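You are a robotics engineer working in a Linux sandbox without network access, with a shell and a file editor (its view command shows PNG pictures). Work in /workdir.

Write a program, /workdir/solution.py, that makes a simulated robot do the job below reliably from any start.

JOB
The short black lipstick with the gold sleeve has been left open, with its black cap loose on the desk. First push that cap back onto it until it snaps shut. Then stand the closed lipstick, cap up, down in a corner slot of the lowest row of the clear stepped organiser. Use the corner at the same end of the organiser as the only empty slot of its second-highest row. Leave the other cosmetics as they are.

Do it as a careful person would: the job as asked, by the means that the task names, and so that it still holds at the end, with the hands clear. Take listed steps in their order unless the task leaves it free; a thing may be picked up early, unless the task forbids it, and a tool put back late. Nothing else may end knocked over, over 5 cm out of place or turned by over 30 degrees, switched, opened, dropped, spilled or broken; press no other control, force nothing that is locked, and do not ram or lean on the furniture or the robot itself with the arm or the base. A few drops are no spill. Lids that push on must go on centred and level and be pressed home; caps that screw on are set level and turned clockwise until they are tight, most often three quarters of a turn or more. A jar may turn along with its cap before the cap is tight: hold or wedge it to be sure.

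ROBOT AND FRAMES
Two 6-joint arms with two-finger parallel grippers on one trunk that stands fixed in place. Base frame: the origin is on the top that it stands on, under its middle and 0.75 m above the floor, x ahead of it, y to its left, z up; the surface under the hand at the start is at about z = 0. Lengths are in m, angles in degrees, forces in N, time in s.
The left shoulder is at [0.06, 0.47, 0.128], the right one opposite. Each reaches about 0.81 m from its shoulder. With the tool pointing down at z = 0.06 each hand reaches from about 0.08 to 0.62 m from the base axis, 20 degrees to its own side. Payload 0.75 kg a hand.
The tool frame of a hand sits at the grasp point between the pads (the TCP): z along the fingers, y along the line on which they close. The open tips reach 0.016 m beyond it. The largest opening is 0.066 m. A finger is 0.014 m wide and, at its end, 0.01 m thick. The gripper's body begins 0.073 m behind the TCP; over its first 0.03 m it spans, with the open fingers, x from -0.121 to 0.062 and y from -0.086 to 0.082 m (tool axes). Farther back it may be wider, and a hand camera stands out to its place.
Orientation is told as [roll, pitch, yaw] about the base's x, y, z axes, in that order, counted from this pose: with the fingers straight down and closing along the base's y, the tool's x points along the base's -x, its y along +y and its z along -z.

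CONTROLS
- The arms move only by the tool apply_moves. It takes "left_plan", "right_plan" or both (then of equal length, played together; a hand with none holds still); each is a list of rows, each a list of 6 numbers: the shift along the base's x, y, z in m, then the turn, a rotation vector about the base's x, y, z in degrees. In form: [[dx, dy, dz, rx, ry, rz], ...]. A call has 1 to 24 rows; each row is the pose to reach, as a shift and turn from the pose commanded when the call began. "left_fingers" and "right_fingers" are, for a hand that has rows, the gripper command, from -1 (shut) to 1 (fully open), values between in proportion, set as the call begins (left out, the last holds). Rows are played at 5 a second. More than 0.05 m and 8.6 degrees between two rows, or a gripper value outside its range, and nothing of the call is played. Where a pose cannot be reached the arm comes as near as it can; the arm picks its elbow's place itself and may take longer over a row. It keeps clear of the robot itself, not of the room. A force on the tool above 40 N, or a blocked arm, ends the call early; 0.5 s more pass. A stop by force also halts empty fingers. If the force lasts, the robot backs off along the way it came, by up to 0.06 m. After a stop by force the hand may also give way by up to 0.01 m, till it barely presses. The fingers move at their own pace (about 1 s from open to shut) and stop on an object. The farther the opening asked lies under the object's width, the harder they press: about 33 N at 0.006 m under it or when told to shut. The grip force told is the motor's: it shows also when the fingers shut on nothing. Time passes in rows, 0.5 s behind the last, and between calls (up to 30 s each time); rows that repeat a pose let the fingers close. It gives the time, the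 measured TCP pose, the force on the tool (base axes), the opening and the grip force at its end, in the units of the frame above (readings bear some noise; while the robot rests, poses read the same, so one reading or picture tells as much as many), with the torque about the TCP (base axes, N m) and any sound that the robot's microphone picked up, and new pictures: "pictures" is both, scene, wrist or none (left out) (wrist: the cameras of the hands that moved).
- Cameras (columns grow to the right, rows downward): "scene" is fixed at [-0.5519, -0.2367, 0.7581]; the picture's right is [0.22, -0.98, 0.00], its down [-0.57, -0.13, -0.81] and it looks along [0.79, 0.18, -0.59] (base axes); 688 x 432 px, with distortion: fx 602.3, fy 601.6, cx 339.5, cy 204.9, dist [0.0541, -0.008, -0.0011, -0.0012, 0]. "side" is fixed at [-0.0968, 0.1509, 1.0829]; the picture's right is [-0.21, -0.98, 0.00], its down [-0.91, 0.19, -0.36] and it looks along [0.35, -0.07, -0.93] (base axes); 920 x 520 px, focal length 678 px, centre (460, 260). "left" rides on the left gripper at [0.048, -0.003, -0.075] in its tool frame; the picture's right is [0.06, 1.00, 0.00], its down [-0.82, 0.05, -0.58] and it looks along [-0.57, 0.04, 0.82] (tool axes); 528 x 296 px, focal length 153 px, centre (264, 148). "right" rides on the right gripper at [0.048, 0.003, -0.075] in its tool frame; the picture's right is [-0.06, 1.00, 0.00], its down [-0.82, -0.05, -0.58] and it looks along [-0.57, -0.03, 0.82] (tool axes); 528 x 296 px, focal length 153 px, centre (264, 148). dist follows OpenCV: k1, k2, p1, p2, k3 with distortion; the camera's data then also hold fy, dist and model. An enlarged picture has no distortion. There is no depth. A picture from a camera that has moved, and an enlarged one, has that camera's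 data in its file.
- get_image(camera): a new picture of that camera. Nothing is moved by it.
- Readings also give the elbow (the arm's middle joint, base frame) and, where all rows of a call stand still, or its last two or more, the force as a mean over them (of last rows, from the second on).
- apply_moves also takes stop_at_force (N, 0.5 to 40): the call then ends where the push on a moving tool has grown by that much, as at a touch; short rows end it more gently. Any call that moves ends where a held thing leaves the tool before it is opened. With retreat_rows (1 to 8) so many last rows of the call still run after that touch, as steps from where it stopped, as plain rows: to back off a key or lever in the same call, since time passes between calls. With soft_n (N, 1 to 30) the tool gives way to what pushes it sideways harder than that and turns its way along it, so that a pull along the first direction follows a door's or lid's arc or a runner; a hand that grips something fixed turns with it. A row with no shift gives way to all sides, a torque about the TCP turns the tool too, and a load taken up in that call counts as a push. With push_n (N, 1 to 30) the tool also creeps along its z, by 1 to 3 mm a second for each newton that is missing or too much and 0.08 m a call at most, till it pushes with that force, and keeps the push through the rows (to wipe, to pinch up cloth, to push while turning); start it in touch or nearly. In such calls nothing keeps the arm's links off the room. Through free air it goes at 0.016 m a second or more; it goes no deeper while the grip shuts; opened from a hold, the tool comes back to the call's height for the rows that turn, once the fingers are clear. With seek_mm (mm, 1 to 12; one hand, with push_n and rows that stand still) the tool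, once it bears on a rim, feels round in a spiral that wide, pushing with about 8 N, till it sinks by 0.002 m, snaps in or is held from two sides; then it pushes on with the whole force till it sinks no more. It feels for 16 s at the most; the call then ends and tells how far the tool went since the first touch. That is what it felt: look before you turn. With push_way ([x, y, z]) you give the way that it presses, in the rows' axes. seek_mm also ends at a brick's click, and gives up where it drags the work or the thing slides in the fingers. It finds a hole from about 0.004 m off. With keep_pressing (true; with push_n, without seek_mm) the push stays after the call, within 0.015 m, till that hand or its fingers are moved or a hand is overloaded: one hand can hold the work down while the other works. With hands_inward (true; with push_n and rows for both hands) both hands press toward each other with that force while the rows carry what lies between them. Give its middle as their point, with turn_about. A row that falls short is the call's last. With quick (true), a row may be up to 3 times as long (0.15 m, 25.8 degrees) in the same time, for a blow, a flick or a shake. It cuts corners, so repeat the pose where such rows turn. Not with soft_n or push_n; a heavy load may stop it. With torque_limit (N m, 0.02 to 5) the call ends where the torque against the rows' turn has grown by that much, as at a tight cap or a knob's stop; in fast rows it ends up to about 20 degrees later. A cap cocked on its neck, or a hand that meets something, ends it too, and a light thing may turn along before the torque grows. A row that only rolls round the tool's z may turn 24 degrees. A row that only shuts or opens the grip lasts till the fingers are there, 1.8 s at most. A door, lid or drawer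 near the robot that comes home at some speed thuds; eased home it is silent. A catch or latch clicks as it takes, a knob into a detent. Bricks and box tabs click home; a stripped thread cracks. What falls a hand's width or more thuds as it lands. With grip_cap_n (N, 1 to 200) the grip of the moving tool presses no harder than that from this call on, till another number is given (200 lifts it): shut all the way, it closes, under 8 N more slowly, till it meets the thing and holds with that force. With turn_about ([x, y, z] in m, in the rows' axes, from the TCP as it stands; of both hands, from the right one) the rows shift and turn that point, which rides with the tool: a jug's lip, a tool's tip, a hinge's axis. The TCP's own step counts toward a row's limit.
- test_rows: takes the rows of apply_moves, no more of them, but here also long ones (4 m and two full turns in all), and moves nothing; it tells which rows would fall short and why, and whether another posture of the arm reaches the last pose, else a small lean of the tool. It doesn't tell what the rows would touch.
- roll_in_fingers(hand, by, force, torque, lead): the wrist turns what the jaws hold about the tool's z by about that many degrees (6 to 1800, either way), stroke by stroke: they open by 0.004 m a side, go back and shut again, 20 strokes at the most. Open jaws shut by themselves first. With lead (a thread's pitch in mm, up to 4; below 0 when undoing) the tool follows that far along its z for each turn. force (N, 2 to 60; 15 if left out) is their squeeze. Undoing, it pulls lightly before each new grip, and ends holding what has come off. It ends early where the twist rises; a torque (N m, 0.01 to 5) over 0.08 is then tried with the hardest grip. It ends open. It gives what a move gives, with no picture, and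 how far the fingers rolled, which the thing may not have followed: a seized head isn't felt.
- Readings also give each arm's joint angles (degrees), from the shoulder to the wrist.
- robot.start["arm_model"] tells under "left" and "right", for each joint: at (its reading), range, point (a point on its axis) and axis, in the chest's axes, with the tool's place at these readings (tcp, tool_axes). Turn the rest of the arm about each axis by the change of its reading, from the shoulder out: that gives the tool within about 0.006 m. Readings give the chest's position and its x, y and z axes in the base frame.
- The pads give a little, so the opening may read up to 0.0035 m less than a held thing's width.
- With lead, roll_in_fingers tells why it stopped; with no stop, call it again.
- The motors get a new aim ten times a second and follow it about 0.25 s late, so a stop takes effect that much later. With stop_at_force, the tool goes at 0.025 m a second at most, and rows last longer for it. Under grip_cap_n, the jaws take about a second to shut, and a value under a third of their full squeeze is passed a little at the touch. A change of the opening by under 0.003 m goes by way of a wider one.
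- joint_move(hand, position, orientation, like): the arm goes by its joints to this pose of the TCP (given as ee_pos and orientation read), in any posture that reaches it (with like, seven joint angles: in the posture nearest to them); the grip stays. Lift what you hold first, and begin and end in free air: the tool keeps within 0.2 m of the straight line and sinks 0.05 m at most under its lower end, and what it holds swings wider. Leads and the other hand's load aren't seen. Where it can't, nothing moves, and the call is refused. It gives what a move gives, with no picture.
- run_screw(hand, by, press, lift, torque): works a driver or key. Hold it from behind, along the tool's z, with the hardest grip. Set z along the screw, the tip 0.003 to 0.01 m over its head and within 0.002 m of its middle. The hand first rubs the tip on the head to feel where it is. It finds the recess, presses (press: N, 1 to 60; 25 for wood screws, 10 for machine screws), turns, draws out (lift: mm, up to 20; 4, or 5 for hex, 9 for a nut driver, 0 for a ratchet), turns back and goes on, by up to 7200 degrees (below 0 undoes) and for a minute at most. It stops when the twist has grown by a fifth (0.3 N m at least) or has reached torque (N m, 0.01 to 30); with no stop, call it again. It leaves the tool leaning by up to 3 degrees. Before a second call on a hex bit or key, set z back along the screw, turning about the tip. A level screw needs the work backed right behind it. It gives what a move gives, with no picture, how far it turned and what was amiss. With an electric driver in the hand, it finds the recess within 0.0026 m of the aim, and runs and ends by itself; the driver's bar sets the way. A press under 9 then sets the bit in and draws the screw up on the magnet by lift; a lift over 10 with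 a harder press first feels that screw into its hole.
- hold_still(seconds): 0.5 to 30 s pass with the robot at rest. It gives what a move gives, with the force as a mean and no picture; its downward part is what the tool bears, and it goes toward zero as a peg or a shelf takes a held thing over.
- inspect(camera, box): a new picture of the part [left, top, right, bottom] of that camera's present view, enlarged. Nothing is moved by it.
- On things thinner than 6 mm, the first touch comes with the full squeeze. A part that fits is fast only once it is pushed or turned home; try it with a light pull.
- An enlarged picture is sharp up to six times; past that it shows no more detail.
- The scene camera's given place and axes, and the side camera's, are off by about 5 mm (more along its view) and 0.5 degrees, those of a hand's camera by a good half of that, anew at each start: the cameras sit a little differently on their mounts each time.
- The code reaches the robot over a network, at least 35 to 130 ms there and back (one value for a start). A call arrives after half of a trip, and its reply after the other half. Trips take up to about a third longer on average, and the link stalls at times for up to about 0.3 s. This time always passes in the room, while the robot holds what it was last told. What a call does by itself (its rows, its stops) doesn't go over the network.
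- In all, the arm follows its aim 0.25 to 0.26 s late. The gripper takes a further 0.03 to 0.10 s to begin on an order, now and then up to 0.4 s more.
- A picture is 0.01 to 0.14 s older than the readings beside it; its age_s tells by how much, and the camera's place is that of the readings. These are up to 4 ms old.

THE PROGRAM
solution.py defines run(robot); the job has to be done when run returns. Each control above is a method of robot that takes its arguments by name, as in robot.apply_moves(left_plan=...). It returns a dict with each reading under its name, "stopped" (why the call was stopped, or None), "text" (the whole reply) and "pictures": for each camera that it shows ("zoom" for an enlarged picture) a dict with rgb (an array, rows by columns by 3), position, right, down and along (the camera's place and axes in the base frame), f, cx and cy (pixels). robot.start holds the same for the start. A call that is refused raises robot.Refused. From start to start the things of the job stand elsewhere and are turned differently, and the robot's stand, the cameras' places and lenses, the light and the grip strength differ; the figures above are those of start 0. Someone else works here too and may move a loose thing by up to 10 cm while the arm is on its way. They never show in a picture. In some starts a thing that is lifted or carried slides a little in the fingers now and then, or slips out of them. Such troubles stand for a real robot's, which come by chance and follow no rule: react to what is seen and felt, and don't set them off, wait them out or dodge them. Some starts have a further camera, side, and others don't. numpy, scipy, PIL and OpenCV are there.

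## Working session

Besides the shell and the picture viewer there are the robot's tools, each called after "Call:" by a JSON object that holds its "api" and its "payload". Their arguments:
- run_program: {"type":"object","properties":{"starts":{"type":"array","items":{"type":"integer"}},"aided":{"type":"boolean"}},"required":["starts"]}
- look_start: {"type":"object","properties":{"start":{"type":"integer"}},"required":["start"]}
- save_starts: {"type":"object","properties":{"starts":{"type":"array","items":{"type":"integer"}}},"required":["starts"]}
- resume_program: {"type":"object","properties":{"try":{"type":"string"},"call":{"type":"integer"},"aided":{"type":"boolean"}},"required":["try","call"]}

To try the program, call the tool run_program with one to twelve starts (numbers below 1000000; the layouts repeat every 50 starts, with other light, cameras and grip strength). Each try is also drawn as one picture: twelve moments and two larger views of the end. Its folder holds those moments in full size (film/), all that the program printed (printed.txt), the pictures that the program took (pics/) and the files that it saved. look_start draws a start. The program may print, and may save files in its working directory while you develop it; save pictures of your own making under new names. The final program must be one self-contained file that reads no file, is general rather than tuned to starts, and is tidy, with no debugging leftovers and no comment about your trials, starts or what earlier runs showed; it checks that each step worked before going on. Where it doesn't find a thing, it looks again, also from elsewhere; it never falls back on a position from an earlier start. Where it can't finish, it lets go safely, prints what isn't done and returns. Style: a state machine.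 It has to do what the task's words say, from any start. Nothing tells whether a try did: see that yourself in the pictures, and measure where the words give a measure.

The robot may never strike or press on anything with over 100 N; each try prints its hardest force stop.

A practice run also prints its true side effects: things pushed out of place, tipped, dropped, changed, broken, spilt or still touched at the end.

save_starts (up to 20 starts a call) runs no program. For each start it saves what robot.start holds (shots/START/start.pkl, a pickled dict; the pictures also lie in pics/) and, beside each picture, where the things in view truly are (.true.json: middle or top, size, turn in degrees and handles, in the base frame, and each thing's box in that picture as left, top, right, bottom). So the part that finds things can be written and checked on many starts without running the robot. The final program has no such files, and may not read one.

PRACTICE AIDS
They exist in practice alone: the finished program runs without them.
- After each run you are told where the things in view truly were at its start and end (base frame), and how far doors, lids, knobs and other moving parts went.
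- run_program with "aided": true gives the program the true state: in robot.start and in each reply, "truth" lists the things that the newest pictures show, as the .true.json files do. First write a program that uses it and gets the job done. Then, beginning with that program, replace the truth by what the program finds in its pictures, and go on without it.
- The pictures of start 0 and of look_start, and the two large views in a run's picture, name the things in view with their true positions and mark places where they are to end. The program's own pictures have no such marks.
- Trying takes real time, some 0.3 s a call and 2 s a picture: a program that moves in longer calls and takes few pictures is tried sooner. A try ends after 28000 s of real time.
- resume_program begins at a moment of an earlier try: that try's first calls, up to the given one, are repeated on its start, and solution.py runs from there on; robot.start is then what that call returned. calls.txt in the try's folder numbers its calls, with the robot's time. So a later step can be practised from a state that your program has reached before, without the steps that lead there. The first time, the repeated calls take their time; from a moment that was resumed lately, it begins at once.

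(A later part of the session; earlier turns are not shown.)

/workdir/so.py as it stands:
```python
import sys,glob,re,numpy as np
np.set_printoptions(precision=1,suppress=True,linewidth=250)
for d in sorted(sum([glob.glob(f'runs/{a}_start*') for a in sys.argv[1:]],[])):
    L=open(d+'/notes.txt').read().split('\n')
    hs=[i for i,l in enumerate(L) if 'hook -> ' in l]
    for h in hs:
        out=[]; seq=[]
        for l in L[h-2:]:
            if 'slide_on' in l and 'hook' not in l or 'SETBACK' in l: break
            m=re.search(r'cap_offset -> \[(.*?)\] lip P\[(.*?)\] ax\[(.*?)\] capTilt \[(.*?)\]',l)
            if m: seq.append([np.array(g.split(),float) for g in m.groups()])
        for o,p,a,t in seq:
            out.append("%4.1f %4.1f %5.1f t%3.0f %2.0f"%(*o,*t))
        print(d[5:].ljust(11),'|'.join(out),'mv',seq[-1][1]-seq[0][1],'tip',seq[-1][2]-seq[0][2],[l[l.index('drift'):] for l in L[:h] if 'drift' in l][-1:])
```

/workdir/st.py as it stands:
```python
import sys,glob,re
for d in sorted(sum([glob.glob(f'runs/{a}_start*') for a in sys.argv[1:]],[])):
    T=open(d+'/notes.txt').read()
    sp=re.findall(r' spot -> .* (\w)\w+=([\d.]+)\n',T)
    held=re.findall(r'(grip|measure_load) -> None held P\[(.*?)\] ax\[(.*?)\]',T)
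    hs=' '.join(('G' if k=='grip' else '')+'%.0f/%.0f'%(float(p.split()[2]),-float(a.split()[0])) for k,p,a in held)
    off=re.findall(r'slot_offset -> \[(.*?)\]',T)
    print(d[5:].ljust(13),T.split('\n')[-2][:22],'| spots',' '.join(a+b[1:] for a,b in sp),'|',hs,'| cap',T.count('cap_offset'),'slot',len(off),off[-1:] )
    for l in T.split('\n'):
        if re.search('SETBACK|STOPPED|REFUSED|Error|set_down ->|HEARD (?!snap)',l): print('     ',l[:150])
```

```bash
cd /workdir; python3 st.py 028; python3 so.py 028 | cut -c1-210; grep -h "choose_grip\|capping_yaw" runs/028_start*/notes.txt
```

```text
028_start103  #207 t=197 finish -> N | spots c.94 c.93 c.99 c.00 c.93 c.92 c.97 o.91 o.87 o.94 | G28/33 28/33 28/33 G33/15 32/14 32/14 59/15 59/15 59/15 60/15 60/16 | cap 10 slot 5 ['1.6 2.5 0.3']
      #128 t=97 set_down -> take_stock 
028_start124  #99 t=117 finish -> No | spots c.99 c.91 c.95 o.00 o.84 o.96 | G32/14 32/14 32/14 59/14 59/14 59/14 60/15 60/15 60/15 60/15 60/15 | cap 11 slot 7 ['-1.3  1.3  2.9']
028_start153  #240 t=156 finish -> N | spots c.93 c.89 c.94 c.00 o.91 o.88 o.94 | G29/25 26/16 29/23 54/25 54/26 54/25 | cap 9 slot 5 ['0.3 0.6 0.2']
028_start203  #94 t=123 finish -> No | spots c.98 c.89 c.93 o.92 o.85 o.93 | G32/15 32/16 31/14 58/15 58/14 58/15 58/15 58/15 58/15 | cap 9 slot 6 ['0.9 0.8 1.8']
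028_start103  4.1  0.3   0.5 t 19 -1| 0.6  0.1  -0.2 t 22 -0| 0.8  0.0  -0.9 t 24  1| 0.2  0.0  -1.3 t 14 -0| 0.3 -0.0  -2.4 t  8  2| 0.1 -0.1  -5.7 t  1  1| 0.2 -0.2  -8.8 t  1  0 mv [8.  3.  0.5] tip [0.5 0.1
028_start124  2.9  0.6   1.1 t 20 -2| 0.9  0.0   0.4 t 24 -4| 0.9 -0.3   0.5 t 23 -1| 0.5 -0.1  -0.3 t 16  1| 0.3 -0.1  -2.1 t  7  1| 0.3 -0.0  -6.7 t  1 -1| 0.4 -0.0  -9.7 t  1  0 mv [-6.2  4.6 -2.4] tip [ 1. 
028_start153  3.8 -0.6   1.3 t 20 -0| 2.7 -1.3   1.3 t 24 -0| 0.7  0.0  -0.8 t 23  1| 0.3  0.1  -0.8 t 15  3| 0.1  0.0  -1.8 t  7  2| 0.1 -0.1  -4.3 t -0  1| 0.2  0.0  -7.7 t  0 -0|-0.0  0.1 -13.4 t  1 -1 mv [3
028_start203  3.9  0.3   0.5 t 19 -0| 1.1  0.0  -0.2 t 23 -1| 1.2  0.1  -1.0 t 24  1| 0.8  0.1  -0.9 t 18  3| 0.2  0.0  -1.3 t  7  2| 0.1 -0.0  -4.6 t  0  2| 0.2  0.0  -8.6 t -0 -0 mv [5.7 2.6 2.9] tip [-0.2 -0
#11 t=20 capping_yaw -> 11.3 
#31 t=20 choose_grip -> 131.5 15.0 
#105 t=37 choose_grip -> 147.5 35 
#132 t=97 capping_yaw -> 11.3 
#135 t=97 choose_grip -> -8.3 15.0 
#150 t=116 capping_yaw -> 11.3 
#15 t=10 capping_yaw -> -72.0 
#18 t=10 choose_grip -> -11.8 15.0 
#33 t=33 capping_yaw -> -12.0 
#8 t=10 capping_yaw -> 12.4 
#49 t=10 choose_grip -> 117.6 15.0 
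#171 t=31 choose_grip -> 133.1 25 
#186 t=69 capping_yaw -> 12.4 
#8 t=10 capping_yaw -> 11.1 
#19 t=10 choose_grip -> 116.4 15.0 
#35 t=37 capping_yaw -> 11.1 
```

```bash
cd /workdir && ls && wc -l p[0-9]_*.py dev.py && cat mk.sh
```

```text
arm1.py
dev.py
fr.pkl
fr.py
fr2.py
fr3.py
fr4.py
keep
kin.py
lib.py
mk.sh
mont.py
mv.py
o0.txt
o1.py
o1.txt
o10.py
o2.py
o3.py
o4.py
o5.py
o6.py
o7.py
o8.py
o9.py
old
orgfits.pkl
orgviews.pkl
orgviews2.pkl
p0_head.py
p1_geo.py
p2_round.py
p3_org.py
p4_arm.py
p5_hand.py
p6_job.py
pics
plot.py
pv.py
replay.py
runs
shots
sl.py
slotviews.pkl
sm.py
so.py
solution.py
st.py
start0
summ.py
t.png
t1.py
t2.py
t3.py
t4.py
t5.py
tile.py
v1.py
x_map.py
   34 p0_head.py
  189 p1_geo.py
   98 p2_round.py
  133 p3_org.py
  207 p4_arm.py
  164 p5_hand.py
  370 p6_job.py
   86 dev.py
 1281 total
#!/bin/bash
cd /workdir; cat p[0-9]_*.py "$@" > solution.py; python3 -c "import ast;ast.parse(open('solution.py').read())"
```

```bash
cd /workdir && cat p0_head.py p1_geo.py p2_round.py
```

```text
"""Caps the open black lipstick and stands it in the organiser, with the right arm."""
from contextlib import suppress
from functools import cache, partial
from itertools import product
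from typing import NamedTuple

import cv2
import numpy as np
from scipy.ndimage import gaussian_filter1d
from scipy.spatial.transform import Rotation

MM = 0.001
UP = np.array([0.0, 0.0, 1.0])
SIDES = np.array([[1, 0, 0], [0, 1, 0], [-1, 0, 0], [0, -1, 0]])

# The lipstick and its cap.
BODY_RADIUS = 9.7 * MM
BASE_HEIGHT = 28 * MM
OPEN_HEIGHT = 50 * MM
CAP_HEIGHT = 41 * MM
CLOSED_HEIGHT = BASE_HEIGHT + CAP_HEIGHT

# The organiser: the rims of its slots form one sloping grid.
ROWS, COLUMNS = 4, 6
ROW_PITCH = 25.55 * MM
COLUMN_PITCH = 25.85 * MM
FRONT_RIM = 17 * MM
ROW_RISE = 13.3 * MM
SLOT_FLOOR = 3 * MM


class Setback(Exception):
    """A step did not turn out as it should."""


# ---------------------------------------------------------------- geometry

def norm(v):
    return np.linalg.norm(v, axis=-1)


def unit(v):
    return v / np.maximum(norm(v), 1e-12)[..., None]


def dot(a, b):
    return (a * b).sum(-1)


def across(v, axis=UP):
    """The part of v that is square to the axis."""
    return v - dot(v, axis)[..., None] * axis


def rotation(vector):
    return Rotation.from_rotvec(vector).as_matrix()


def turn_between(start, end):
    return Rotation.from_matrix(end @ start.T).as_rotvec()


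def angle_between(a, b):
    return np.degrees(np.arctan2(norm(np.cross(a, b)), a @ b))


def aligning(a, b):
    """The least rotation that takes direction a to direction b."""
    return rotation(unit(np.cross(a, b)) * np.radians(angle_between(a, b)))


def tool_axes(yaw, lean=0.0, roll=0.0):
    """Tool orientation; a positive lean brings the wrist over to the camera's side."""
    turned = Rotation.from_euler("xyz", [roll, -lean, yaw], degrees=True)
    return turned.as_matrix() @ np.diag([-1.0, 1.0, -1.0])


class Pose(NamedTuple):
    """A place and axes (as columns). A thing's place is the middle of its foot, its axis is z."""
    p: np.ndarray
    R: np.ndarray = np.eye(3)

    @property
    def axis(self):
        return self.R[:, 2]

    @property
    def heading(self):
        """Degrees from straight ahead to the x axis."""
        return np.degrees(np.arctan2(self.R[1, 0], self.R[0, 0]))

    def at(self, height):
        return self.p + height * self.axis

    def shifted(self, by):
        return Pose(self.p + by, self.R)

    def local(self, points):
        return (points - self.p) @ self.R

    def world(self, points):
        return self.p + points @ self.R.T

    def into(self, frame):
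        return Pose(frame.local(self.p), frame.R.T @ self.R)

    def out_of(self, frame):
        return Pose(frame.world(self.p), frame.R @ self.R)

    def hides(self, points, eye, radius, low, high):
        """Which points a cylinder on this axis covers, seen from the eye."""
        start, way = points - self.p, eye - points
        flat_start, flat_way = across(start, self.axis), across(way, self.axis)
        a, b = dot(flat_way, flat_way) + 1e-15, dot(flat_start, flat_way)
        root = np.sqrt(np.maximum(b * b - a * (dot(flat_start, flat_start) - radius ** 2), 0))
        ends = [(h - start @ self.axis) / (way @ self.axis + 1e-12) for h in (low, high)]
        enters = np.maximum(np.maximum((-b - root) / a, np.minimum(*ends)), 0.002)
        return enters < np.minimum((-b + root) / a, np.maximum(*ends))


# ---------------------------------------------------------------- pictures

class View:
    """A picture with its camera."""

    def __init__(self, picture):
        self.rgb = np.asarray(picture["rgb"], np.float32)
        self.grey = self.rgb.mean(2)
        self.gold = self.rgb[..., 0] - self.rgb[..., 2]
        self.size = np.array(self.grey.shape[::-1])
        self.eye = np.array(picture["position"], float)
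        self.axes = Rotation.from_matrix(
            [picture["right"], picture["down"], picture["along"]]).as_matrix()
        self.focal = np.array([picture["f"], picture.get("fy") or picture["f"]], float)
        self.centre = np.array([picture["cx"], picture["cy"]]) - 0.5
        self.distortion = picture.get("dist")

    def project(self, points):
        local = (points - self.eye) @ self.axes.T
        flat = local[..., :2] / np.maximum(local[..., 2:], 1e-3)
        if self.distortion is not None:
            k1, k2, p1, p2, k3 = self.distortion
            r2 = np.minimum(dot(flat, flat), 4.0)[..., None]
            gain = 1 + r2 * (k1 + r2 * (k2 + r2 * k3)) + 2 * (flat @ [p2, p1])[..., None]
            flat = flat * gain + r2 * np.array([p2, p1])
        return flat * self.focal + self.centre

    def shows(self, pixels, margin=3):
        return ((pixels > margin) & (pixels < self.size - 1 - margin)).all(-1)

    def pixel_size(self, point):
        return max((point - self.eye) @ self.axes[2], 0.01) / self.focal[0]


def sample(image, pixels):
    """The image's values at the pixels, interpolated."""
    flat = pixels.reshape(-1, 2).astype(np.float32)
    rows = np.resize(flat, (len(flat) // 4096 + 1, 4096, 2))
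    values = cv2.remap(image, rows, None, cv2.INTER_LINEAR, borderMode=cv2.BORDER_REPLICATE)
    return values.ravel()[:len(flat)].reshape(pixels.shape[:-1])


def enlarge(robot, name, camera, points, margin):
    """An enlarged picture of the points, with so many metres to spare around them."""
    pixels = camera.project(np.array(points))
    spare = margin / camera.pixel_size(np.mean(points, 0))
    share = np.clip(((np.ptp(pixels, axis=0) + 2 * spare) / camera.size).max(), 1 / 6, 1)
    size = np.floor(share * camera.size)
    corner = np.clip(np.round((pixels.min(0) + pixels.max(0) - size) / 2), 0, camera.size - size)
    box = [int(edge) for edge in (*corner, *(corner + size))]
    return View(robot.inspect(camera=name, box=box)["pictures"]["zoom"])


def edge_offsets(view, model, points, tangents, normals, reach):
    """Per point: pixels to the model's nearest edge, pixels per metre that way, and a weight."""
    pixels = view.project(points)
    along = unit(view.project(points + 1e-4 * tangents) - pixels)
    out = along[:, ::-1] * [1, -1]
    scale = dot(view.project(points + 1e-4 * normals) - pixels, out) / 1e-4
    out *= np.sign(scale)[:, None]
    steps = np.arange(-reach - 8, reach + 8.01, 0.5)
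    grid = (pixels[:, None, None] + steps[:, None, None] * out[:, None, None]
            + np.array([[-1.5], [0], [1.5]]) * along[:, None, None])
    strength = model.strength(view, grid, view.pixel_size(points.mean(0)))
    peaks = (strength >= np.roll(strength, 1, 1)) & (strength >= np.roll(strength, -1, 1))
    merit = peaks * strength * np.exp(-0.5 * (steps / reach) ** 2)
    rows, best = np.arange(len(points)), np.where(np.abs(steps) > reach, -1e9, merit).argmax(1)
    before, top, after = (strength[rows, best + k] for k in (-1, 0, 1))
    fine = 0.5 * (before - after) / np.minimum(before - 2 * top + after, -1e-6)
    weight = np.minimum(top, 1) * (peaks[rows, best] & (top > 0.17) & view.shows(pixels))
    return steps[best] + 0.5 * np.clip(fine, -1, 1), np.abs(scale), weight


def fit(view, model, guess, hidden=None, slack=2 * MM, tilt=10.0):
    """Fits the model's edges to the picture's. Gives its pose and the share of edges that agree.

    slack is how far off the guess may be in the picture, tilt how stiffly its axes are held.
    """
    pose = guess
    prior = np.diag([1e4] * 3 + [np.radians(tilt) ** -2] * 3)
    for reach in [*np.geomspace(max(slack / view.pixel_size(guess.p), 2.0), 2.0, 5), 2.0]:
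        points, tangents, normals, seen = model.outline(pose, view.eye)
        offsets, scale, weight = edge_offsets(view, model, points, tangents, normals, reach)
        seen = seen & view.shows(view.project(points))
        if hidden:
            seen &= ~hidden(points, view.eye)
        jacobian = np.c_[normals, np.cross(points - pose.p, normals)] * scale[:, None]
        pull = prior @ np.r_[guess.p - pose.p, turn_between(pose.R, guess.R)]
        step = np.zeros(6)
        for _ in range(6):
            trust = weight * seen / (1 + ((offsets - jacobian @ step) / (0.2 * reach)) ** 2)
            step = np.linalg.solve(jacobian.T @ (jacobian * trust[:, None]) + prior,
                                   jacobian.T @ (trust * offsets) + pull)
        pose = Pose(pose.p + step[:3], rotation(step[3:]) @ pose.R)
    agree = seen & (weight > 0) & (np.abs(offsets - jacobian @ step) < 1.2)
    return pose, agree.sum() / max(seen.sum(), 0.3 * len(seen))



def best_fit(view, model, guesses, hidden=None, slack=3 * MM, **options):
    """The best of the fits from several guesses."""
    fits = [fit(view, model, guess, hidden, slack, **options) for guess in guesses]
    return max(fits, key=lambda entry: entry[1], default=(None, 0))

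# ---------------------------------------------------------------- the cap and the lipstick

DARK, BRIGHT, GOLD = (1, 0), (-1, 0), (0, -1)  # how grey and gold change outward over an edge


class Round:
    """The visible edges of a round thing, seen from beyond its top.

    Each edge is (part, radius, height or span of heights, rounding, contrast), in mm. The part
    is the near or the far arc of a circle, or the two sides of a cylinder. The core is a
    narrower cylinder on the same axis that hides some of the edges.
    """

    def __init__(self, name, height, grip, edges, core=None):
        self.name, self.height, self.grip, self.core = name, height, grip, core
        rows = []
        for part, radius, span, rounding, contrast in edges:
            heights = np.resize(np.linspace(np.min(span), np.max(span), 16), 32)
            for t, z in zip(np.linspace(0, 1, 32), heights):
                share, turn = {"near": (1.9 * t - 0.95, 0),
                               "far": (1 - 2 * t, 2 * np.pi * t),
                               "side": (np.sign(t - 0.5), 0)}[part]
                rows.append((part == "side", share, turn,
                             radius * MM, z * MM, rounding * MM, *contrast))
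        self.table = np.array(rows)

    def outline(self, pose, eye, pick=slice(None)):
        """Edge points, tangents, outward normals and visibility; pose.p may hold many places."""
        side, share, turn, radius, height, rounding = self.table[pick, :6].T[..., None]
        foot, axis = pose.p[..., None, :], pose.axis
        toward = across(eye - foot, axis)
        bearing = share * np.arccos(np.minimum(radius / norm(toward)[..., None], 1)) + turn
        outward = np.cos(bearing) * unit(toward) + np.sin(bearing) * np.cross(axis, unit(toward))
        points = foot + radius * outward + height * axis
        tangents = np.where(side > 0, axis, np.cross(axis, outward))
        normals = unit(np.cross(tangents, points - eye))
        normals *= np.sign(dot(normals, outward))[..., None]
        points = points + rounding * normals
        seen = np.ones(points.shape[:-1], bool)
        if self.core:
            covered = Pose(foot, pose.R).hides(points, eye, *self.core)
            seen = ~(covered & (radius[:, 0] > self.core[0]))
        return points, tangents, normals, seen

    def strength(self, view, grid, pixel_size):
        """How strong an edge of the right contrast each line of samples crosses."""
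        profile = sum(self.table[:, [6 + k]] * sample(image, grid).mean(2)
                      for k, image in enumerate((view.grey, view.gold)))
        return gaussian_filter1d(profile, 1.4, axis=1, order=1) / 6

    def likeness(self, view, poses, gap, hidden):
        """How well the picture shows the thing at each place, by the contrast over its outline."""
        pick = slice(2, None, 4)
        points, _, normals, seen = self.outline(poses, view.eye, pick)
        inner, outer = view.project(points - gap * normals), view.project(points + gap * normals)
        blur = max(0.3 * gap / view.pixel_size(poses.p.mean(0)), 0.4)
        grey = cv2.GaussianBlur(np.log(view.grey + 12), (0, 0), blur) / 0.6
        gold = cv2.GaussianBlur(view.gold / (view.grey + 12), (0, 0), blur) / 0.25
        step = sum(self.table[pick, 6 + k] * (sample(image, outer) - sample(image, inner))
                   for k, image in enumerate((grey, gold)))
        if hidden:
            seen &= ~hidden(points, view.eye)
        return dot(np.clip(step, -1, 1), seen & view.shows(outer)) / np.maximum(seen.sum(-1), 12)

    def search(self, view, guess, radius, hidden=None, count=1):
        """The likeliest poses within the radius of a guess, moved over the desk; best first."""
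        gap = max(2.2 * MM, 1.3 * view.pixel_size(guess.p))
        steps = np.arange(-radius, radius, 0.6 * gap)
        feet = guess.p + np.stack(np.meshgrid(steps, steps, [0.0]), -1).reshape(-1, 3)
        toward = unit(across(view.eye - feet, guess.axis))
        body, aside = feet + 10 * MM * guess.axis + 7 * MM * toward, np.cross(guess.axis, toward)
        pixels = view.project(body + np.array([0, -15 * MM, 15 * MM])[:, None, None] * aside)
        middle, left, right = sample(view.grey, pixels) + 12
        feet = feet[(middle < 0.65 * np.maximum(left, right)) & view.shows(pixels[0])]
        if not len(feet):
            return []
        scores = self.likeness(view, Pose(feet, guess.R), gap, hidden)
        found = []
        while len(found) < count and scores.max() > 0.55:
            distance = norm(feet - feet[scores.argmax()])
            weights = (distance < 2 * gap) * np.maximum(scores - scores.max() + 0.08, 0)
            found.append(Pose(weights @ feet / weights.sum(), guess.R))
            scores[distance < 2 * BODY_RADIUS] = 0
        return found


CAP = Round("cap", CAP_HEIGHT, 33 * MM,
            [("near", 9.4, 0.3, 0.3, DARK), ("side", 9.7, (2, 39), 0, DARK),
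             ("far", 8.45, 39.7, 1.25, DARK)])
OPEN = Round("open lipstick", OPEN_HEIGHT, 26 * MM,
             [("near", 8.3, 1.7, 1.4, DARK), ("side", 9.7, (3, 27), 0, DARK),
              ("far", 8.9, 27.1, 0.8, DARK), ("near", 7.65, 28, 0, BRIGHT),
              ("side", 7.45, (33, 49), 0, GOLD), ("far", 7.2, 49.5, 0.4, GOLD)],
             core=(8.2 * MM, BASE_HEIGHT, OPEN_HEIGHT))
CLOSED = Round("closed lipstick", CLOSED_HEIGHT, BASE_HEIGHT + CAP.grip,
               [("near", 8.3, 1.7, 1.4, DARK), ("side", 9.7, (3, 27), 0, DARK),
                ("side", 9.7, (30, 67), 0, DARK), ("far", 8.45, 67.7, 1.25, DARK)])
```

```bash
cd /workdir && cat p3_org.py p4_arm.py
```

```text
# ---------------------------------------------------------------- the organiser

def rim_points(rows, columns):
    """Points on the plane of the rims, in the organiser's frame, by row and column lines.

    That frame lies on the desk under the middle of the front rim, with x toward the back.
    """
    rows, columns = (grid.ravel() for grid in np.meshgrid(rows, columns))
    return np.c_[rows * ROW_PITCH, (columns - COLUMNS / 2) * COLUMN_PITCH, FRONT_RIM + rows * ROW_RISE]


def between_lines(first, last):
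    """Places along a line of slots that keep off the crossings."""
    return (np.arange(first, last)[:, None] + np.linspace(0.18, 0.82, 5)).ravel()


class Rims:
    """Stretches of the organiser's rims, which show as thin bright lines."""

    def __init__(self, lengthwise, rising):
        self.points = np.vstack([lengthwise, rising])
        self.tangents = np.repeat([[0, 1, 0], unit(np.array([ROW_PITCH, 0, ROW_RISE]))],
                                  [len(lengthwise), len(rising)], axis=0)

    def outline(self, pose, eye):
        points, tangents = pose.world(self.points), self.tangents @ pose.R.T
        return points, tangents, unit(np.cross(tangents, points - eye)), np.ones(len(points), bool)

    def strength(self, view, grid, pixel_size):
        """How much brighter each sample is than both of its sides."""
        width = np.clip(2 * MM / pixel_size, 1.5, 7.0)
        profile = gaussian_filter1d(np.log(sample(view.grey, grid).mean(2) + 12), 0.7 * width, axis=1)
        sides = [np.roll(profile, way * int(round(2 * width)), 1) for way in (-1, 1)]
        return (profile - np.mean(sides, 0)) * (profile > np.maximum(*sides)) / 0.12

    def showing(self, view, pose):
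        """For each point, how clearly the picture has a line there."""
        reach = max(0.8 * MM / view.pixel_size(pose.p), 1.0)
        return edge_offsets(view, self, *self.outline(pose, view.eye)[:3], reach)[2]


LOW_RIMS = Rims(rim_points(range(3), between_lines(0, COLUMNS)),
                rim_points(between_lines(0, 2), range(COLUMNS + 1)))
NO_RIMS = (Rims(rim_points([-1], between_lines(0, COLUMNS)),
                rim_points(between_lines(-1, 0), range(COLUMNS + 1))),
           Rims(rim_points(range(3), between_lines(-1, 0)), rim_points(between_lines(0, 2), [-1])),
           Rims(rim_points(range(3), between_lines(COLUMNS, COLUMNS + 1)),
                rim_points(between_lines(0, 2), [COLUMNS + 1])))


def line_map(layer, degrees):
    """Where a map of the desk has a thin bright line that runs in the given direction."""
    way = np.array([np.sin(np.radians(degrees)), np.cos(np.radians(degrees))])
    stroke, flanks = np.zeros((7, 7), np.float32), np.zeros((7, 7), np.uint8)
    cv2.line(stroke, *np.round(3 + np.outer([-3, 3], way)).astype(int).tolist(), 1.0)
    flanks[tuple(np.round(3 + np.outer([-2.4, 2.4], way * [1, -1])).astype(int).T)] = 1
    along = cv2.filter2D(layer, -1, stroke / stroke.sum())
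    lift = np.clip((along - cv2.dilate(along, flanks, borderType=cv2.BORDER_REFLECT)) / 0.05, 0, 1)
    return cv2.blur(cv2.dilate(lift, np.ones((2, 2))), (2, 2), anchor=(0, 0))


def grid_candidates(view, centre, radius, yaws, heights, count=8, cell=1.6 * MM):
    """Poses on the desk that put the most of the lower rims on bright lines; best first."""
    rims = Rims(rim_points(range(3), np.arange(0.5, COLUMNS)),
                rim_points([0.25, 0.75, 1.25, 1.75], range(COLUMNS + 1)))
    size, border = 2 * int(radius / cell) + 1, int(norm(rims.points).max() / cell) + 2
    steps = (np.arange(size + 2 * border) - size // 2 - border) * cell
    desk = centre + np.stack(np.broadcast_arrays(steps[:, None], steps, 0.0), -1)
    smooth = cv2.GaussianBlur(np.log(view.grey + 12), (0, 0), 0.4 * cell / view.pixel_size(centre))

    @cache
    def layer(z):
        return sample(smooth, view.project(desk + z * UP))

    @cache
    def lines(z, degrees):
        return line_map(layer(z), degrees)

    found = []
    for height, yaw in product(heights, yaws):
        axes = rotation(np.radians(yaw) * UP)
        points, tangents, _, _ = rims.outline(Pose(centre + height * UP, axes), view.eye)
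        rays = points - view.eye
        seen_as = tangents - rays * tangents[:, 2:] / rays[:, 2:]
        directions = np.round(np.degrees(np.arctan2(seen_as[:, 1], seen_as[:, 0])) / 15) % 12 * 15
        corners = np.round((points - centre) / cell).astype(int) + border
        score = sum(lines(z, degrees)[i:i + size, j:j + size]
                    for (i, j, _), z, degrees in zip(corners, points[:, 2], directions)) / len(points)
        peaks = (score == cv2.dilate(score, np.ones((9, 9)))) & (score > max(0.7 * score.max(), 0.3))
        found += [(score[i, j], Pose(desk[i + border, j + border] + height * UP, axes))
                  for i, j in np.argwhere(peaks)]
    chosen = []
    for _, pose in sorted(found, key=lambda entry: -entry[0]):
        if len(chosen) < count and all(norm(pose.p - other.p) > 12 * MM for other in chosen):
            chosen.append(pose)
    return chosen


def find_organiser(view, centre, radius, yaws, heights=(0.0,), tilt=0.1, hidden=None,
                   in_view=0.9, least=0.5):
    """The organiser's pose: where its grid fits and goes no farther than it should. Or None."""
    best = None
    for guess, shift in product(grid_candidates(view, centre, radius, yaws, heights), (0, 3, -3)):
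        guess = guess.shifted(shift * MM * guess.R[:, 0])
        pose, share = fit(view, LOW_RIMS, guess, hidden, slack=3 * MM, tilt=tilt)
        merit = share - 0.5 * max(rims.showing(view, pose).mean() for rims in NO_RIMS)
        if merit > least and view.shows(view.project(pose.world(LOW_RIMS.points))).mean() > in_view:
            best, least = pose, merit
    return best


def corner_column(view, organiser):
    """The end column on the side of the second-highest row's only empty slot; None if unclear.

    A thing shows its foot in the front half of its slot; an empty slot looks like the lower ones.
    """
    channels = cv2.split(np.log(cv2.GaussianBlur(view.rgb, (0, 0), 1) + 12))

    def colours(row, column):
        points = rim_points(row + np.linspace(0.1, 0.55, 10), column + np.linspace(0.2, 0.8, 12))
        pixels = view.project(organiser.world(points))
        return np.stack([sample(channel, pixels) for channel in channels], -1)

    tints = []
    for column in range(COLUMNS):
        change = colours(ROWS - 2, column) - np.median(colours(ROWS - 3, column), 0)
        tints.append(np.percentile(np.maximum(np.ptp(change, axis=1), np.abs(change.mean(1)) / 5), 75))
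    palest, next_palest = sorted(tints)[:2]
    if palest > 0.08 or next_palest < 2 * palest + 0.02:
        return None
    return 0 if np.argmin(tints) < COLUMNS / 2 else COLUMNS - 1


# ---------------------------------------------------------------- the arms

class Arm:
    """One arm. Its commands lead each joint by that joint's sag and friction."""

    FRICTION = np.radians([0.15, 0.26, 0.42, 0.1, 0.2, 0.14])
    LOAD_FRICTION = np.radians([0, 1.8, 0, 0, 0, 0])  # per metre of the tool's lever
    SAG = np.radians([0, 2.75, 1.27, 2.35, 1.25, 0])  # likewise
    WIDEST = 66 * MM

    def __init__(self, robot, side):
        self.robot, self.side = robot, side
        model, chest = robot.start["arm_model"][side], np.array(robot.start["chest position"])
        self.real = [i for i, axis in enumerate(model["axis"]) if any(axis)]
        self.joint_axes = unit(np.array(model["axis"])[self.real])
        self.joint_points = np.array(model["point"])[self.real] + chest
        self.model_joints = np.radians(model["at"])[self.real]
        self.model_tool = Pose(np.array(model["tcp"]) + chest,
                               Rotation.from_matrix(np.transpose(model["tool_axes"])).as_matrix())
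        self.extra_sag, self.extra_friction = np.zeros((2, 6))
        self.heard = ""
        self.read(robot.start)
        self.commanded = self.pose
        self.camera = View(robot.start["pictures"][side])
        self.mount = Pose((self.camera.eye - self.pose.p) @ self.pose.R,
                          self.camera.axes @ self.pose.R)

    def read(self, reply):
        roll, pitch, yaw = reply[self.side + "_orientation"]
        self.pose = Pose(np.array(reply[self.side + "_ee_pos"]), tool_axes(yaw, -pitch, roll))
        self.joints = self.refine(self.pose, np.radians(reply[self.side + "_joint angles"])[self.real])
        self.width = reply[self.side + "_gripper_width"]
        self.heard += reply.get("heard") or ""

    # Kinematics.

    def chain(self, joints):
        """The tool's pose and its Jacobian."""
        turned, moved, lines = np.eye(3), np.zeros(3), []
        for axis, point, angle in zip(self.joint_axes, self.joint_points, joints - self.model_joints):
            lines.append((turned @ axis, turned @ point + moved))
            turn = rotation(axis * angle)
            moved, turned = moved + turned @ (point - turn @ point), turned @ turn
        tool = Pose(turned @ self.model_tool.p + moved, turned @ self.model_tool.R)
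        return tool, np.array([np.r_[np.cross(a, tool.p - p), a] for a, p in lines]).T

    def refine(self, pose, joints):
        for _ in range(40):
            tool, jacobian = self.chain(joints)
            error = np.r_[pose.p - tool.p, turn_between(tool.R, pose.R)]
            step = np.linalg.solve(jacobian.T @ jacobian + 1e-8 * np.eye(6), jacobian.T @ error)
            joints = joints + step * min(1.0, 0.3 / max(np.abs(step).max(), 1e-9))
            if np.abs(step).max() < 1e-6:
                break
        return joints

    def bearing(self, point):
        """Degrees from straight ahead to the point, about this arm's waist."""
        x, y, _ = point - self.joint_points[0]
        return np.degrees(np.arctan2(y, x))

    def solve(self, pose):
        """Joint angles for the pose, with the elbow up and the wrist not flipped."""
        waist, yaw = self.bearing(pose.p), np.degrees(np.arctan2(-pose.R[0, 1], pose.R[1, 1]))
        joints = self.refine(pose, np.radians([waist, 0, 90, 0, 90, waist - yaw]))
        return (joints + np.pi) % (2 * np.pi) - np.pi

    def nudged(self, joints, point, by):
        """The pose that shifts a point which rides with the tool, and leaves the wrist joints."""
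        tool, jacobian = self.chain(joints)
        motion = jacobian[:3] + np.cross(jacobian[3:].T, point - tool.p).T
        return self.chain(joints + np.r_[np.linalg.solve(motion[:, :3], by), 0, 0, 0])[0]

    def route(self, start, goal, step):
        """Joint angles that take the tool along a straight line, easing in and out."""
        first, last = self.chain(start)[0], self.solve(goal)
        stages = [self.chain(joints)[0].R for joints in np.linspace(start, last, 5)]
        turn = 4 * max(norm(turn_between(a, b)) for a, b in zip(stages, stages[1:]))
        count = max(norm(goal.p - first.p) / step, np.degrees(max(turn, np.abs(last - start).max())) / 6)
        path = []
        for t in np.linspace(0, 1, int(1.5 * count) + 2)[1:]:
            t = t * t * (3 - 2 * t)
            joints = start + t * (last - start)
            path.append(self.refine(Pose(first.p + t * (goal.p - first.p), self.chain(joints)[0].R), joints))

    def aim(self, joints, way=0):
        """The pose to command so that the joints, each going its way, get there."""
        lever = self.chain(joints)[1][2]
        friction = self.FRICTION + self.LOAD_FRICTION * np.abs(lever) + self.extra_friction
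        return self.chain(joints + self.SAG * lever + self.extra_sag + friction * way)[0]

    def rows(self, poses):
        """The poses as shifts and turns from the commanded one; the turns may pass half a turn."""
        rows, last = [], np.zeros(3)
        for p, R in poses:
            turn = turn_between(self.commanded.R, R)
            last = min(turn, turn - 2 * np.pi * unit(turn), key=lambda option: norm(option - last))
            rows.append(np.r_[p - self.commanded.p, np.degrees(last)].tolist())
        return rows

    def allows(self, rows):
        try:
            reply = self.robot.test_rows(**{self.side + "_plan": rows})
        except self.robot.Refused:
            return False
        return "every row is in reach" in reply["text"]

    def can_reach(self, poses, margin):
        """Whether the arm can go to the first pose and through the others, with room to all sides."""
        way = self.route(self.joints, poses[0], 0.05)
        way = [self.chain(joints)[0] for joints in way[len(way) // 6::len(way) // 6 + 1]]
        way += [pose.shifted(margin * side) for pose in poses for side in SIDES]
        return self.allows(self.rows(way))

    # Motion.

    def apply(self, rows, **options):
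        reply = self.robot.apply_moves(**{self.side + "_plan": rows}, **options)
        self.read(reply)
        return reply["stopped"] or "out of reach" in reply["text"] and "out of reach"

    def play(self, poses, **options):
        for first in range(0, len(poses), 24):
            batch = poses[first:first + 24]
            trouble = self.apply(self.rows(batch), **options)
            if trouble:
                self.make_room()
                self.commanded = self.aim(self.joints)
                raise Setback(f"the arm stopped short: {trouble}")
            self.commanded = batch[-1]

    def make_room(self):
        """Where the arm is at the edge of its reach, steps a little away from that edge."""
        free = [side for side in SIDES if self.allows([[*(12 * MM * side).tolist(), 0, 0, 0]])]
        if np.any(np.sum(free, 0)):
            self.apply([[*(7 * MM * unit(np.sum(free, 0))).tolist(), 0, 0, 0]] * 2)

    def move(self, goal, step=0.025, free=True, **options):
        """Moves straight to the pose. Short moves through free air trim the leads for that place."""
        start = self.joints
        path = self.route(start, goal, step)
        change = np.diff(np.vstack([start, path]), axis=0)
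        ways = np.sign(change) * (np.abs(change).sum(0) > np.radians(0.08))
        aims = [self.aim(joints, way) for joints, way in zip(path, ways)]
        self.play([*aims, aims[-1], aims[-1], self.aim(path[-1])], **options)
        if np.abs(path[-1] - start).max() > np.radians(5):
            self.extra_sag, self.extra_friction = np.zeros((2, 6))
        elif free:
            short = np.clip(path[-1] - self.joints, -0.01, 0.01)
            self.extra_sag += 0.25 * short
            self.extra_friction += 0.25 * short * ways[-1]

    def travel(self, goal, height, **options):
        """Goes up, over and down to the pose, with the TCP no lower than the height on the way."""
        if self.pose.p[2] < height - 0.02:
            self.move(self.pose.shifted((height - self.pose.p[2]) * UP), step=0.015)
        if goal.p[2] < height - 0.02:
            self.move(goal.shifted((height - goal.p[2]) * UP))
        self.move(goal, **options)

    def nudge(self, point, by, **options):
        self.move(self.nudged(self.joints, point, by), step=4 * MM, **options)

    def settle(self, goal, within=1 * MM):
        for _ in range(4):
            if norm(goal.p - self.pose.p) < within:
                break
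            self.nudge(self.pose.p, goal.p - self.pose.p)

    def push(self, way, force, rows):
        """Goes on that way until it presses with the force."""
        self.play([self.commanded] * rows, push_n=force, push_way=way.tolist())
        self.commanded = self.pose

    def reset_command(self):
        """In free air, after a push or a stop: gives the robot a known pose to count rows from."""
        aim = self.aim(self.joints)
        angles = Rotation.from_matrix(aim.R @ tool_axes(0)).as_euler("xyz", degrees=True)
        with suppress(self.robot.Refused):
            self.read(self.robot.joint_move(hand=self.side, position=aim.p.tolist(),
                                            orientation=angles.tolist()))
            self.commanded = aim

    def opened(self, width):
        """The option of a move that sets the fingers to this width."""
        return {self.side + "_fingers": 2 * width / self.WIDEST - 1}

    def fingers(self, width):
        self.play([self.commanded] * 6, **self.opened(width))

    # The hand's camera.

    def look(self):
        return View(self.robot.get_image(camera=self.side)["pictures"][self.side])

    def zoom(self, points, margin):
        self.camera.eye = self.pose.p + self.pose.R @ self.mount.p
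        self.camera.axes = self.mount.R @ self.pose.R.T
        return enlarge(self.robot, self.side, self.camera, points, margin)

    def pose_in(self, view):
        """The tool's pose when the hand's camera took the picture."""
        axes = view.axes.T @ self.mount.R
        return Pose(view.eye - axes @ self.mount.p, axes)
```

```bash
cd /workdir && cat p5_hand.py
```

```text
LEAN = 15.0           # of the tool against the axis of the thing that it grips
LOOK_LEAN = 25.0      # for a first look: from straight above, a glossy side mirrors the desk
OPENING = 40 * MM
FINGER_WIDTH = 14 * MM
FINGERTIP = 17.5 * MM  # beyond the TCP
TRAVEL_HEIGHT = 0.125  # of the TCP on its way over the desk
IN_SIGHT = np.array([35, 0, 105]) * MM  # in the tool's frame: seen well, past a held cap too


def grip_pose(thing, height, yaw, lean=LEAN):
    return Pose(thing.at(height), aligning(UP, thing.axis) @ tool_axes(yaw, lean))


def look_pose(point, yaw, lean=LOOK_LEAN):
    axes = tool_axes(yaw, lean)
    return Pose(point - axes @ IN_SIGHT, axes)


def usual_hold(model):
    """How a thing sits in the tool's frame when it is gripped as planned."""
    return Pose(np.zeros(3)).into(grip_pose(Pose(np.zeros(3)), model.grip, 0))


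def holding(held, foot, yaw, up=UP, tilt=0.0):
    """The tool's pose that has a held thing's foot there and its top tilted toward the camera."""
    axes = tool_axes(yaw, LEAN + tilt)
    axis = rotation(np.radians(tilt) * unit(np.cross(up, axes[:, 0]))) @ up
    axes = aligning(axes @ held.axis, axis) @ axes
    return Pose(foot - axes @ held.p, axes)


class Hand(Arm):
    """The working arm. load is the model of what it holds, held that thing's pose in the tool,
    and origin the place on the desk where that stood."""

    load = held = origin = None

    @property
    def thing(self):
        return self.held.out_of(self.pose)

    @property
    def holds_well(self):
        """Whether the thing sits so that it can be worked with."""
        lean = np.degrees(np.arctan2(-self.held.axis[0], -self.held.axis[2]))
        return 7 < lean < 30 and abs(self.held.p @ self.held.axis + self.load.grip) < 10 * MM

    def yaws(self, place, widest=180):
        """Yaws for working at a place; first those that face sideways, where the arm is finest."""
        offs = sorted(range(-widest, widest + 1, 15), key=abs)
        return [self.bearing(place) - 90 - off for off in offs]

    # Seeing.

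    def cover(self, view):
        """Tells which points the fingers and the held thing hide in the picture."""
        tool, half = self.pose_in(view), self.width / 2
        thing = self.load and self.held.out_of(tool)

        def hidden(points, eye):
            start, way = tool.local(eye), (points - eye) @ tool.R
            share = (start[0] - FINGER_WIDTH / 2) / np.maximum(-way[..., 0], 1e-6)
            aside = np.abs(start[1] + share * way[..., 1]) - half
            depth = start[2] + share * way[..., 2]
            covered = (share < 1) & (aside > 0) & (depth < FINGERTIP - 0.75 * aside)
            if thing:
                covered |= thing.hides(points, eye, BODY_RADIUS + 0.5 * MM, -0.5 * MM, self.load.height)
            return covered

        return hidden

    def spot(self, model, guess, radius):
        """A thing's pose, from a close look within the radius of the guess."""
        view = self.zoom([guess.p, guess.at(model.height)], radius + 12 * MM)
        cover = self.cover(view)
        pose, share = best_fit(view, model, model.search(view, guess, radius, cover, count=3), cover)
        if share < 0.65:
            raise Setback(f"the {model.name} is not where it was")
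        return pose

    def fit_held(self, view, model, held, **options):
        tool = self.pose_in(view)

        def behind_fingers(points, eye):
            local = tool.local(points)
            return (local[..., 2] < 18.5 * MM) & (np.abs(local[..., 1]) > 6.5 * MM)

        pose, share = fit(view, model, held.out_of(tool), behind_fingers, **options)
        return pose.into(tool), share

    def measure_load(self, model=None):
        """Finds how the thing sits in the fingers; model is what it should have become by now."""
        model = model or self.load
        if self.width < 10 * MM:
            self.load = None
            raise Setback(f"the {model.name} is not in the fingers")
        foot = self.load.height - model.height
        view = self.zoom([self.thing.at(foot - 8 * MM), self.thing.at(self.load.height)], 13 * MM)
        best, (least, leeway) = 0, (0.6, 14 * MM) if model is self.load else (0.85, 7 * MM)
        for swing, slide in product((0, -12, 12, -24, 24), (0, 5, -5, 10)):
            turn = rotation([0, np.radians(swing), 0])
            guess = Pose(turn @ self.held.at(foot - slide * MM), turn @ self.held.R)
            held, share = self.fit_held(view, model, guess, slack=3 * MM, tilt=5)
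            if share > best + 0.05 and abs(self.held.local(held.p)[2] - foot) < leeway:
                found, best = held, share
            if best > 0.9:
                break
        if best < least:
            raise Setback(f"the {model.name} cannot be made out in the fingers")
        self.load, self.held = model, found

    def follow_load(self, view):
        """Checks in a picture that the thing still sits as it did."""
        held, share = self.fit_held(view, self.load, self.held, slack=1.5 * MM, tilt=0.3)
        if share < 0.5 or norm(held.p - self.held.p) > 1.2 * MM or self.width < 10 * MM:
            self.measure_load()
        else:
            self.held = Pose(held.p, self.held.R)

    # Handling.

    def way_down(self, model, thing, yaw, lean):
        low = grip_pose(thing, model.grip, yaw, lean)
        return [look_pose(thing.at(model.height / 2), yaw), low.shifted(30 * MM * UP), low]

    def choose_grip(self, model, thing, neighbour):
        """Yaw and lean for a grip that is in reach and keeps the fingers off the neighbour."""
        gap = neighbour.p - thing.p if neighbour else UP
        for margin, lean, yaw in product((25, 18, 10, 0), (LEAN, 25, 35), self.yaws(thing.p)):
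            clear = norm(gap) > 60 * MM or abs(unit(gap) @ tool_axes(yaw)[:, 1]) < 0.6
            if clear and self.can_reach(self.way_down(model, thing, yaw, lean), margin * MM):
                return yaw, lean
        raise Setback(f"the {model.name} is out of reach")

    def grip(self, model, thing, neighbour=None):
        """Grips a standing thing from above."""
        for _ in range(3):
            yaw, lean = self.choose_grip(model, thing, neighbour)
            self.travel(self.way_down(model, thing, yaw, lean)[0], TRAVEL_HEIGHT, **self.opened(OPENING))
            thing = self.spot(model, thing, 45 * MM)
            if self.can_reach(self.way_down(model, thing, yaw, lean), 13 * MM):
                break
        for height, within in ((model.height + 25 * MM, 3 * MM), (model.grip, 1 * MM)):
            self.move(grip_pose(thing, height, yaw, lean), step=0.012)
            self.settle(grip_pose(thing, height, yaw, lean), within)
            thing = self.spot(model, thing, 12 * MM)
        held = thing.into(self.pose)
        self.fingers(0)
        self.load, self.origin = model, thing.p * [1, 1, 0]
        self.held = Pose(held.p * [1, 0, 1], aligning(UP, unit(held.axis * [1, 0, 1])))
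        if abs(self.width - 2 * BODY_RADIUS) > 4 * MM:
            self.release()
            raise Setback(f"the fingers missed the {model.name}")

    def release(self):
        self.load = None
        self.fingers(OPENING)

    def rise(self, by):
        """Draws straight up, away from whatever it touches."""
        self.move(self.pose.shifted(by * UP), step=0.008, free=False)
        self.reset_command()
```

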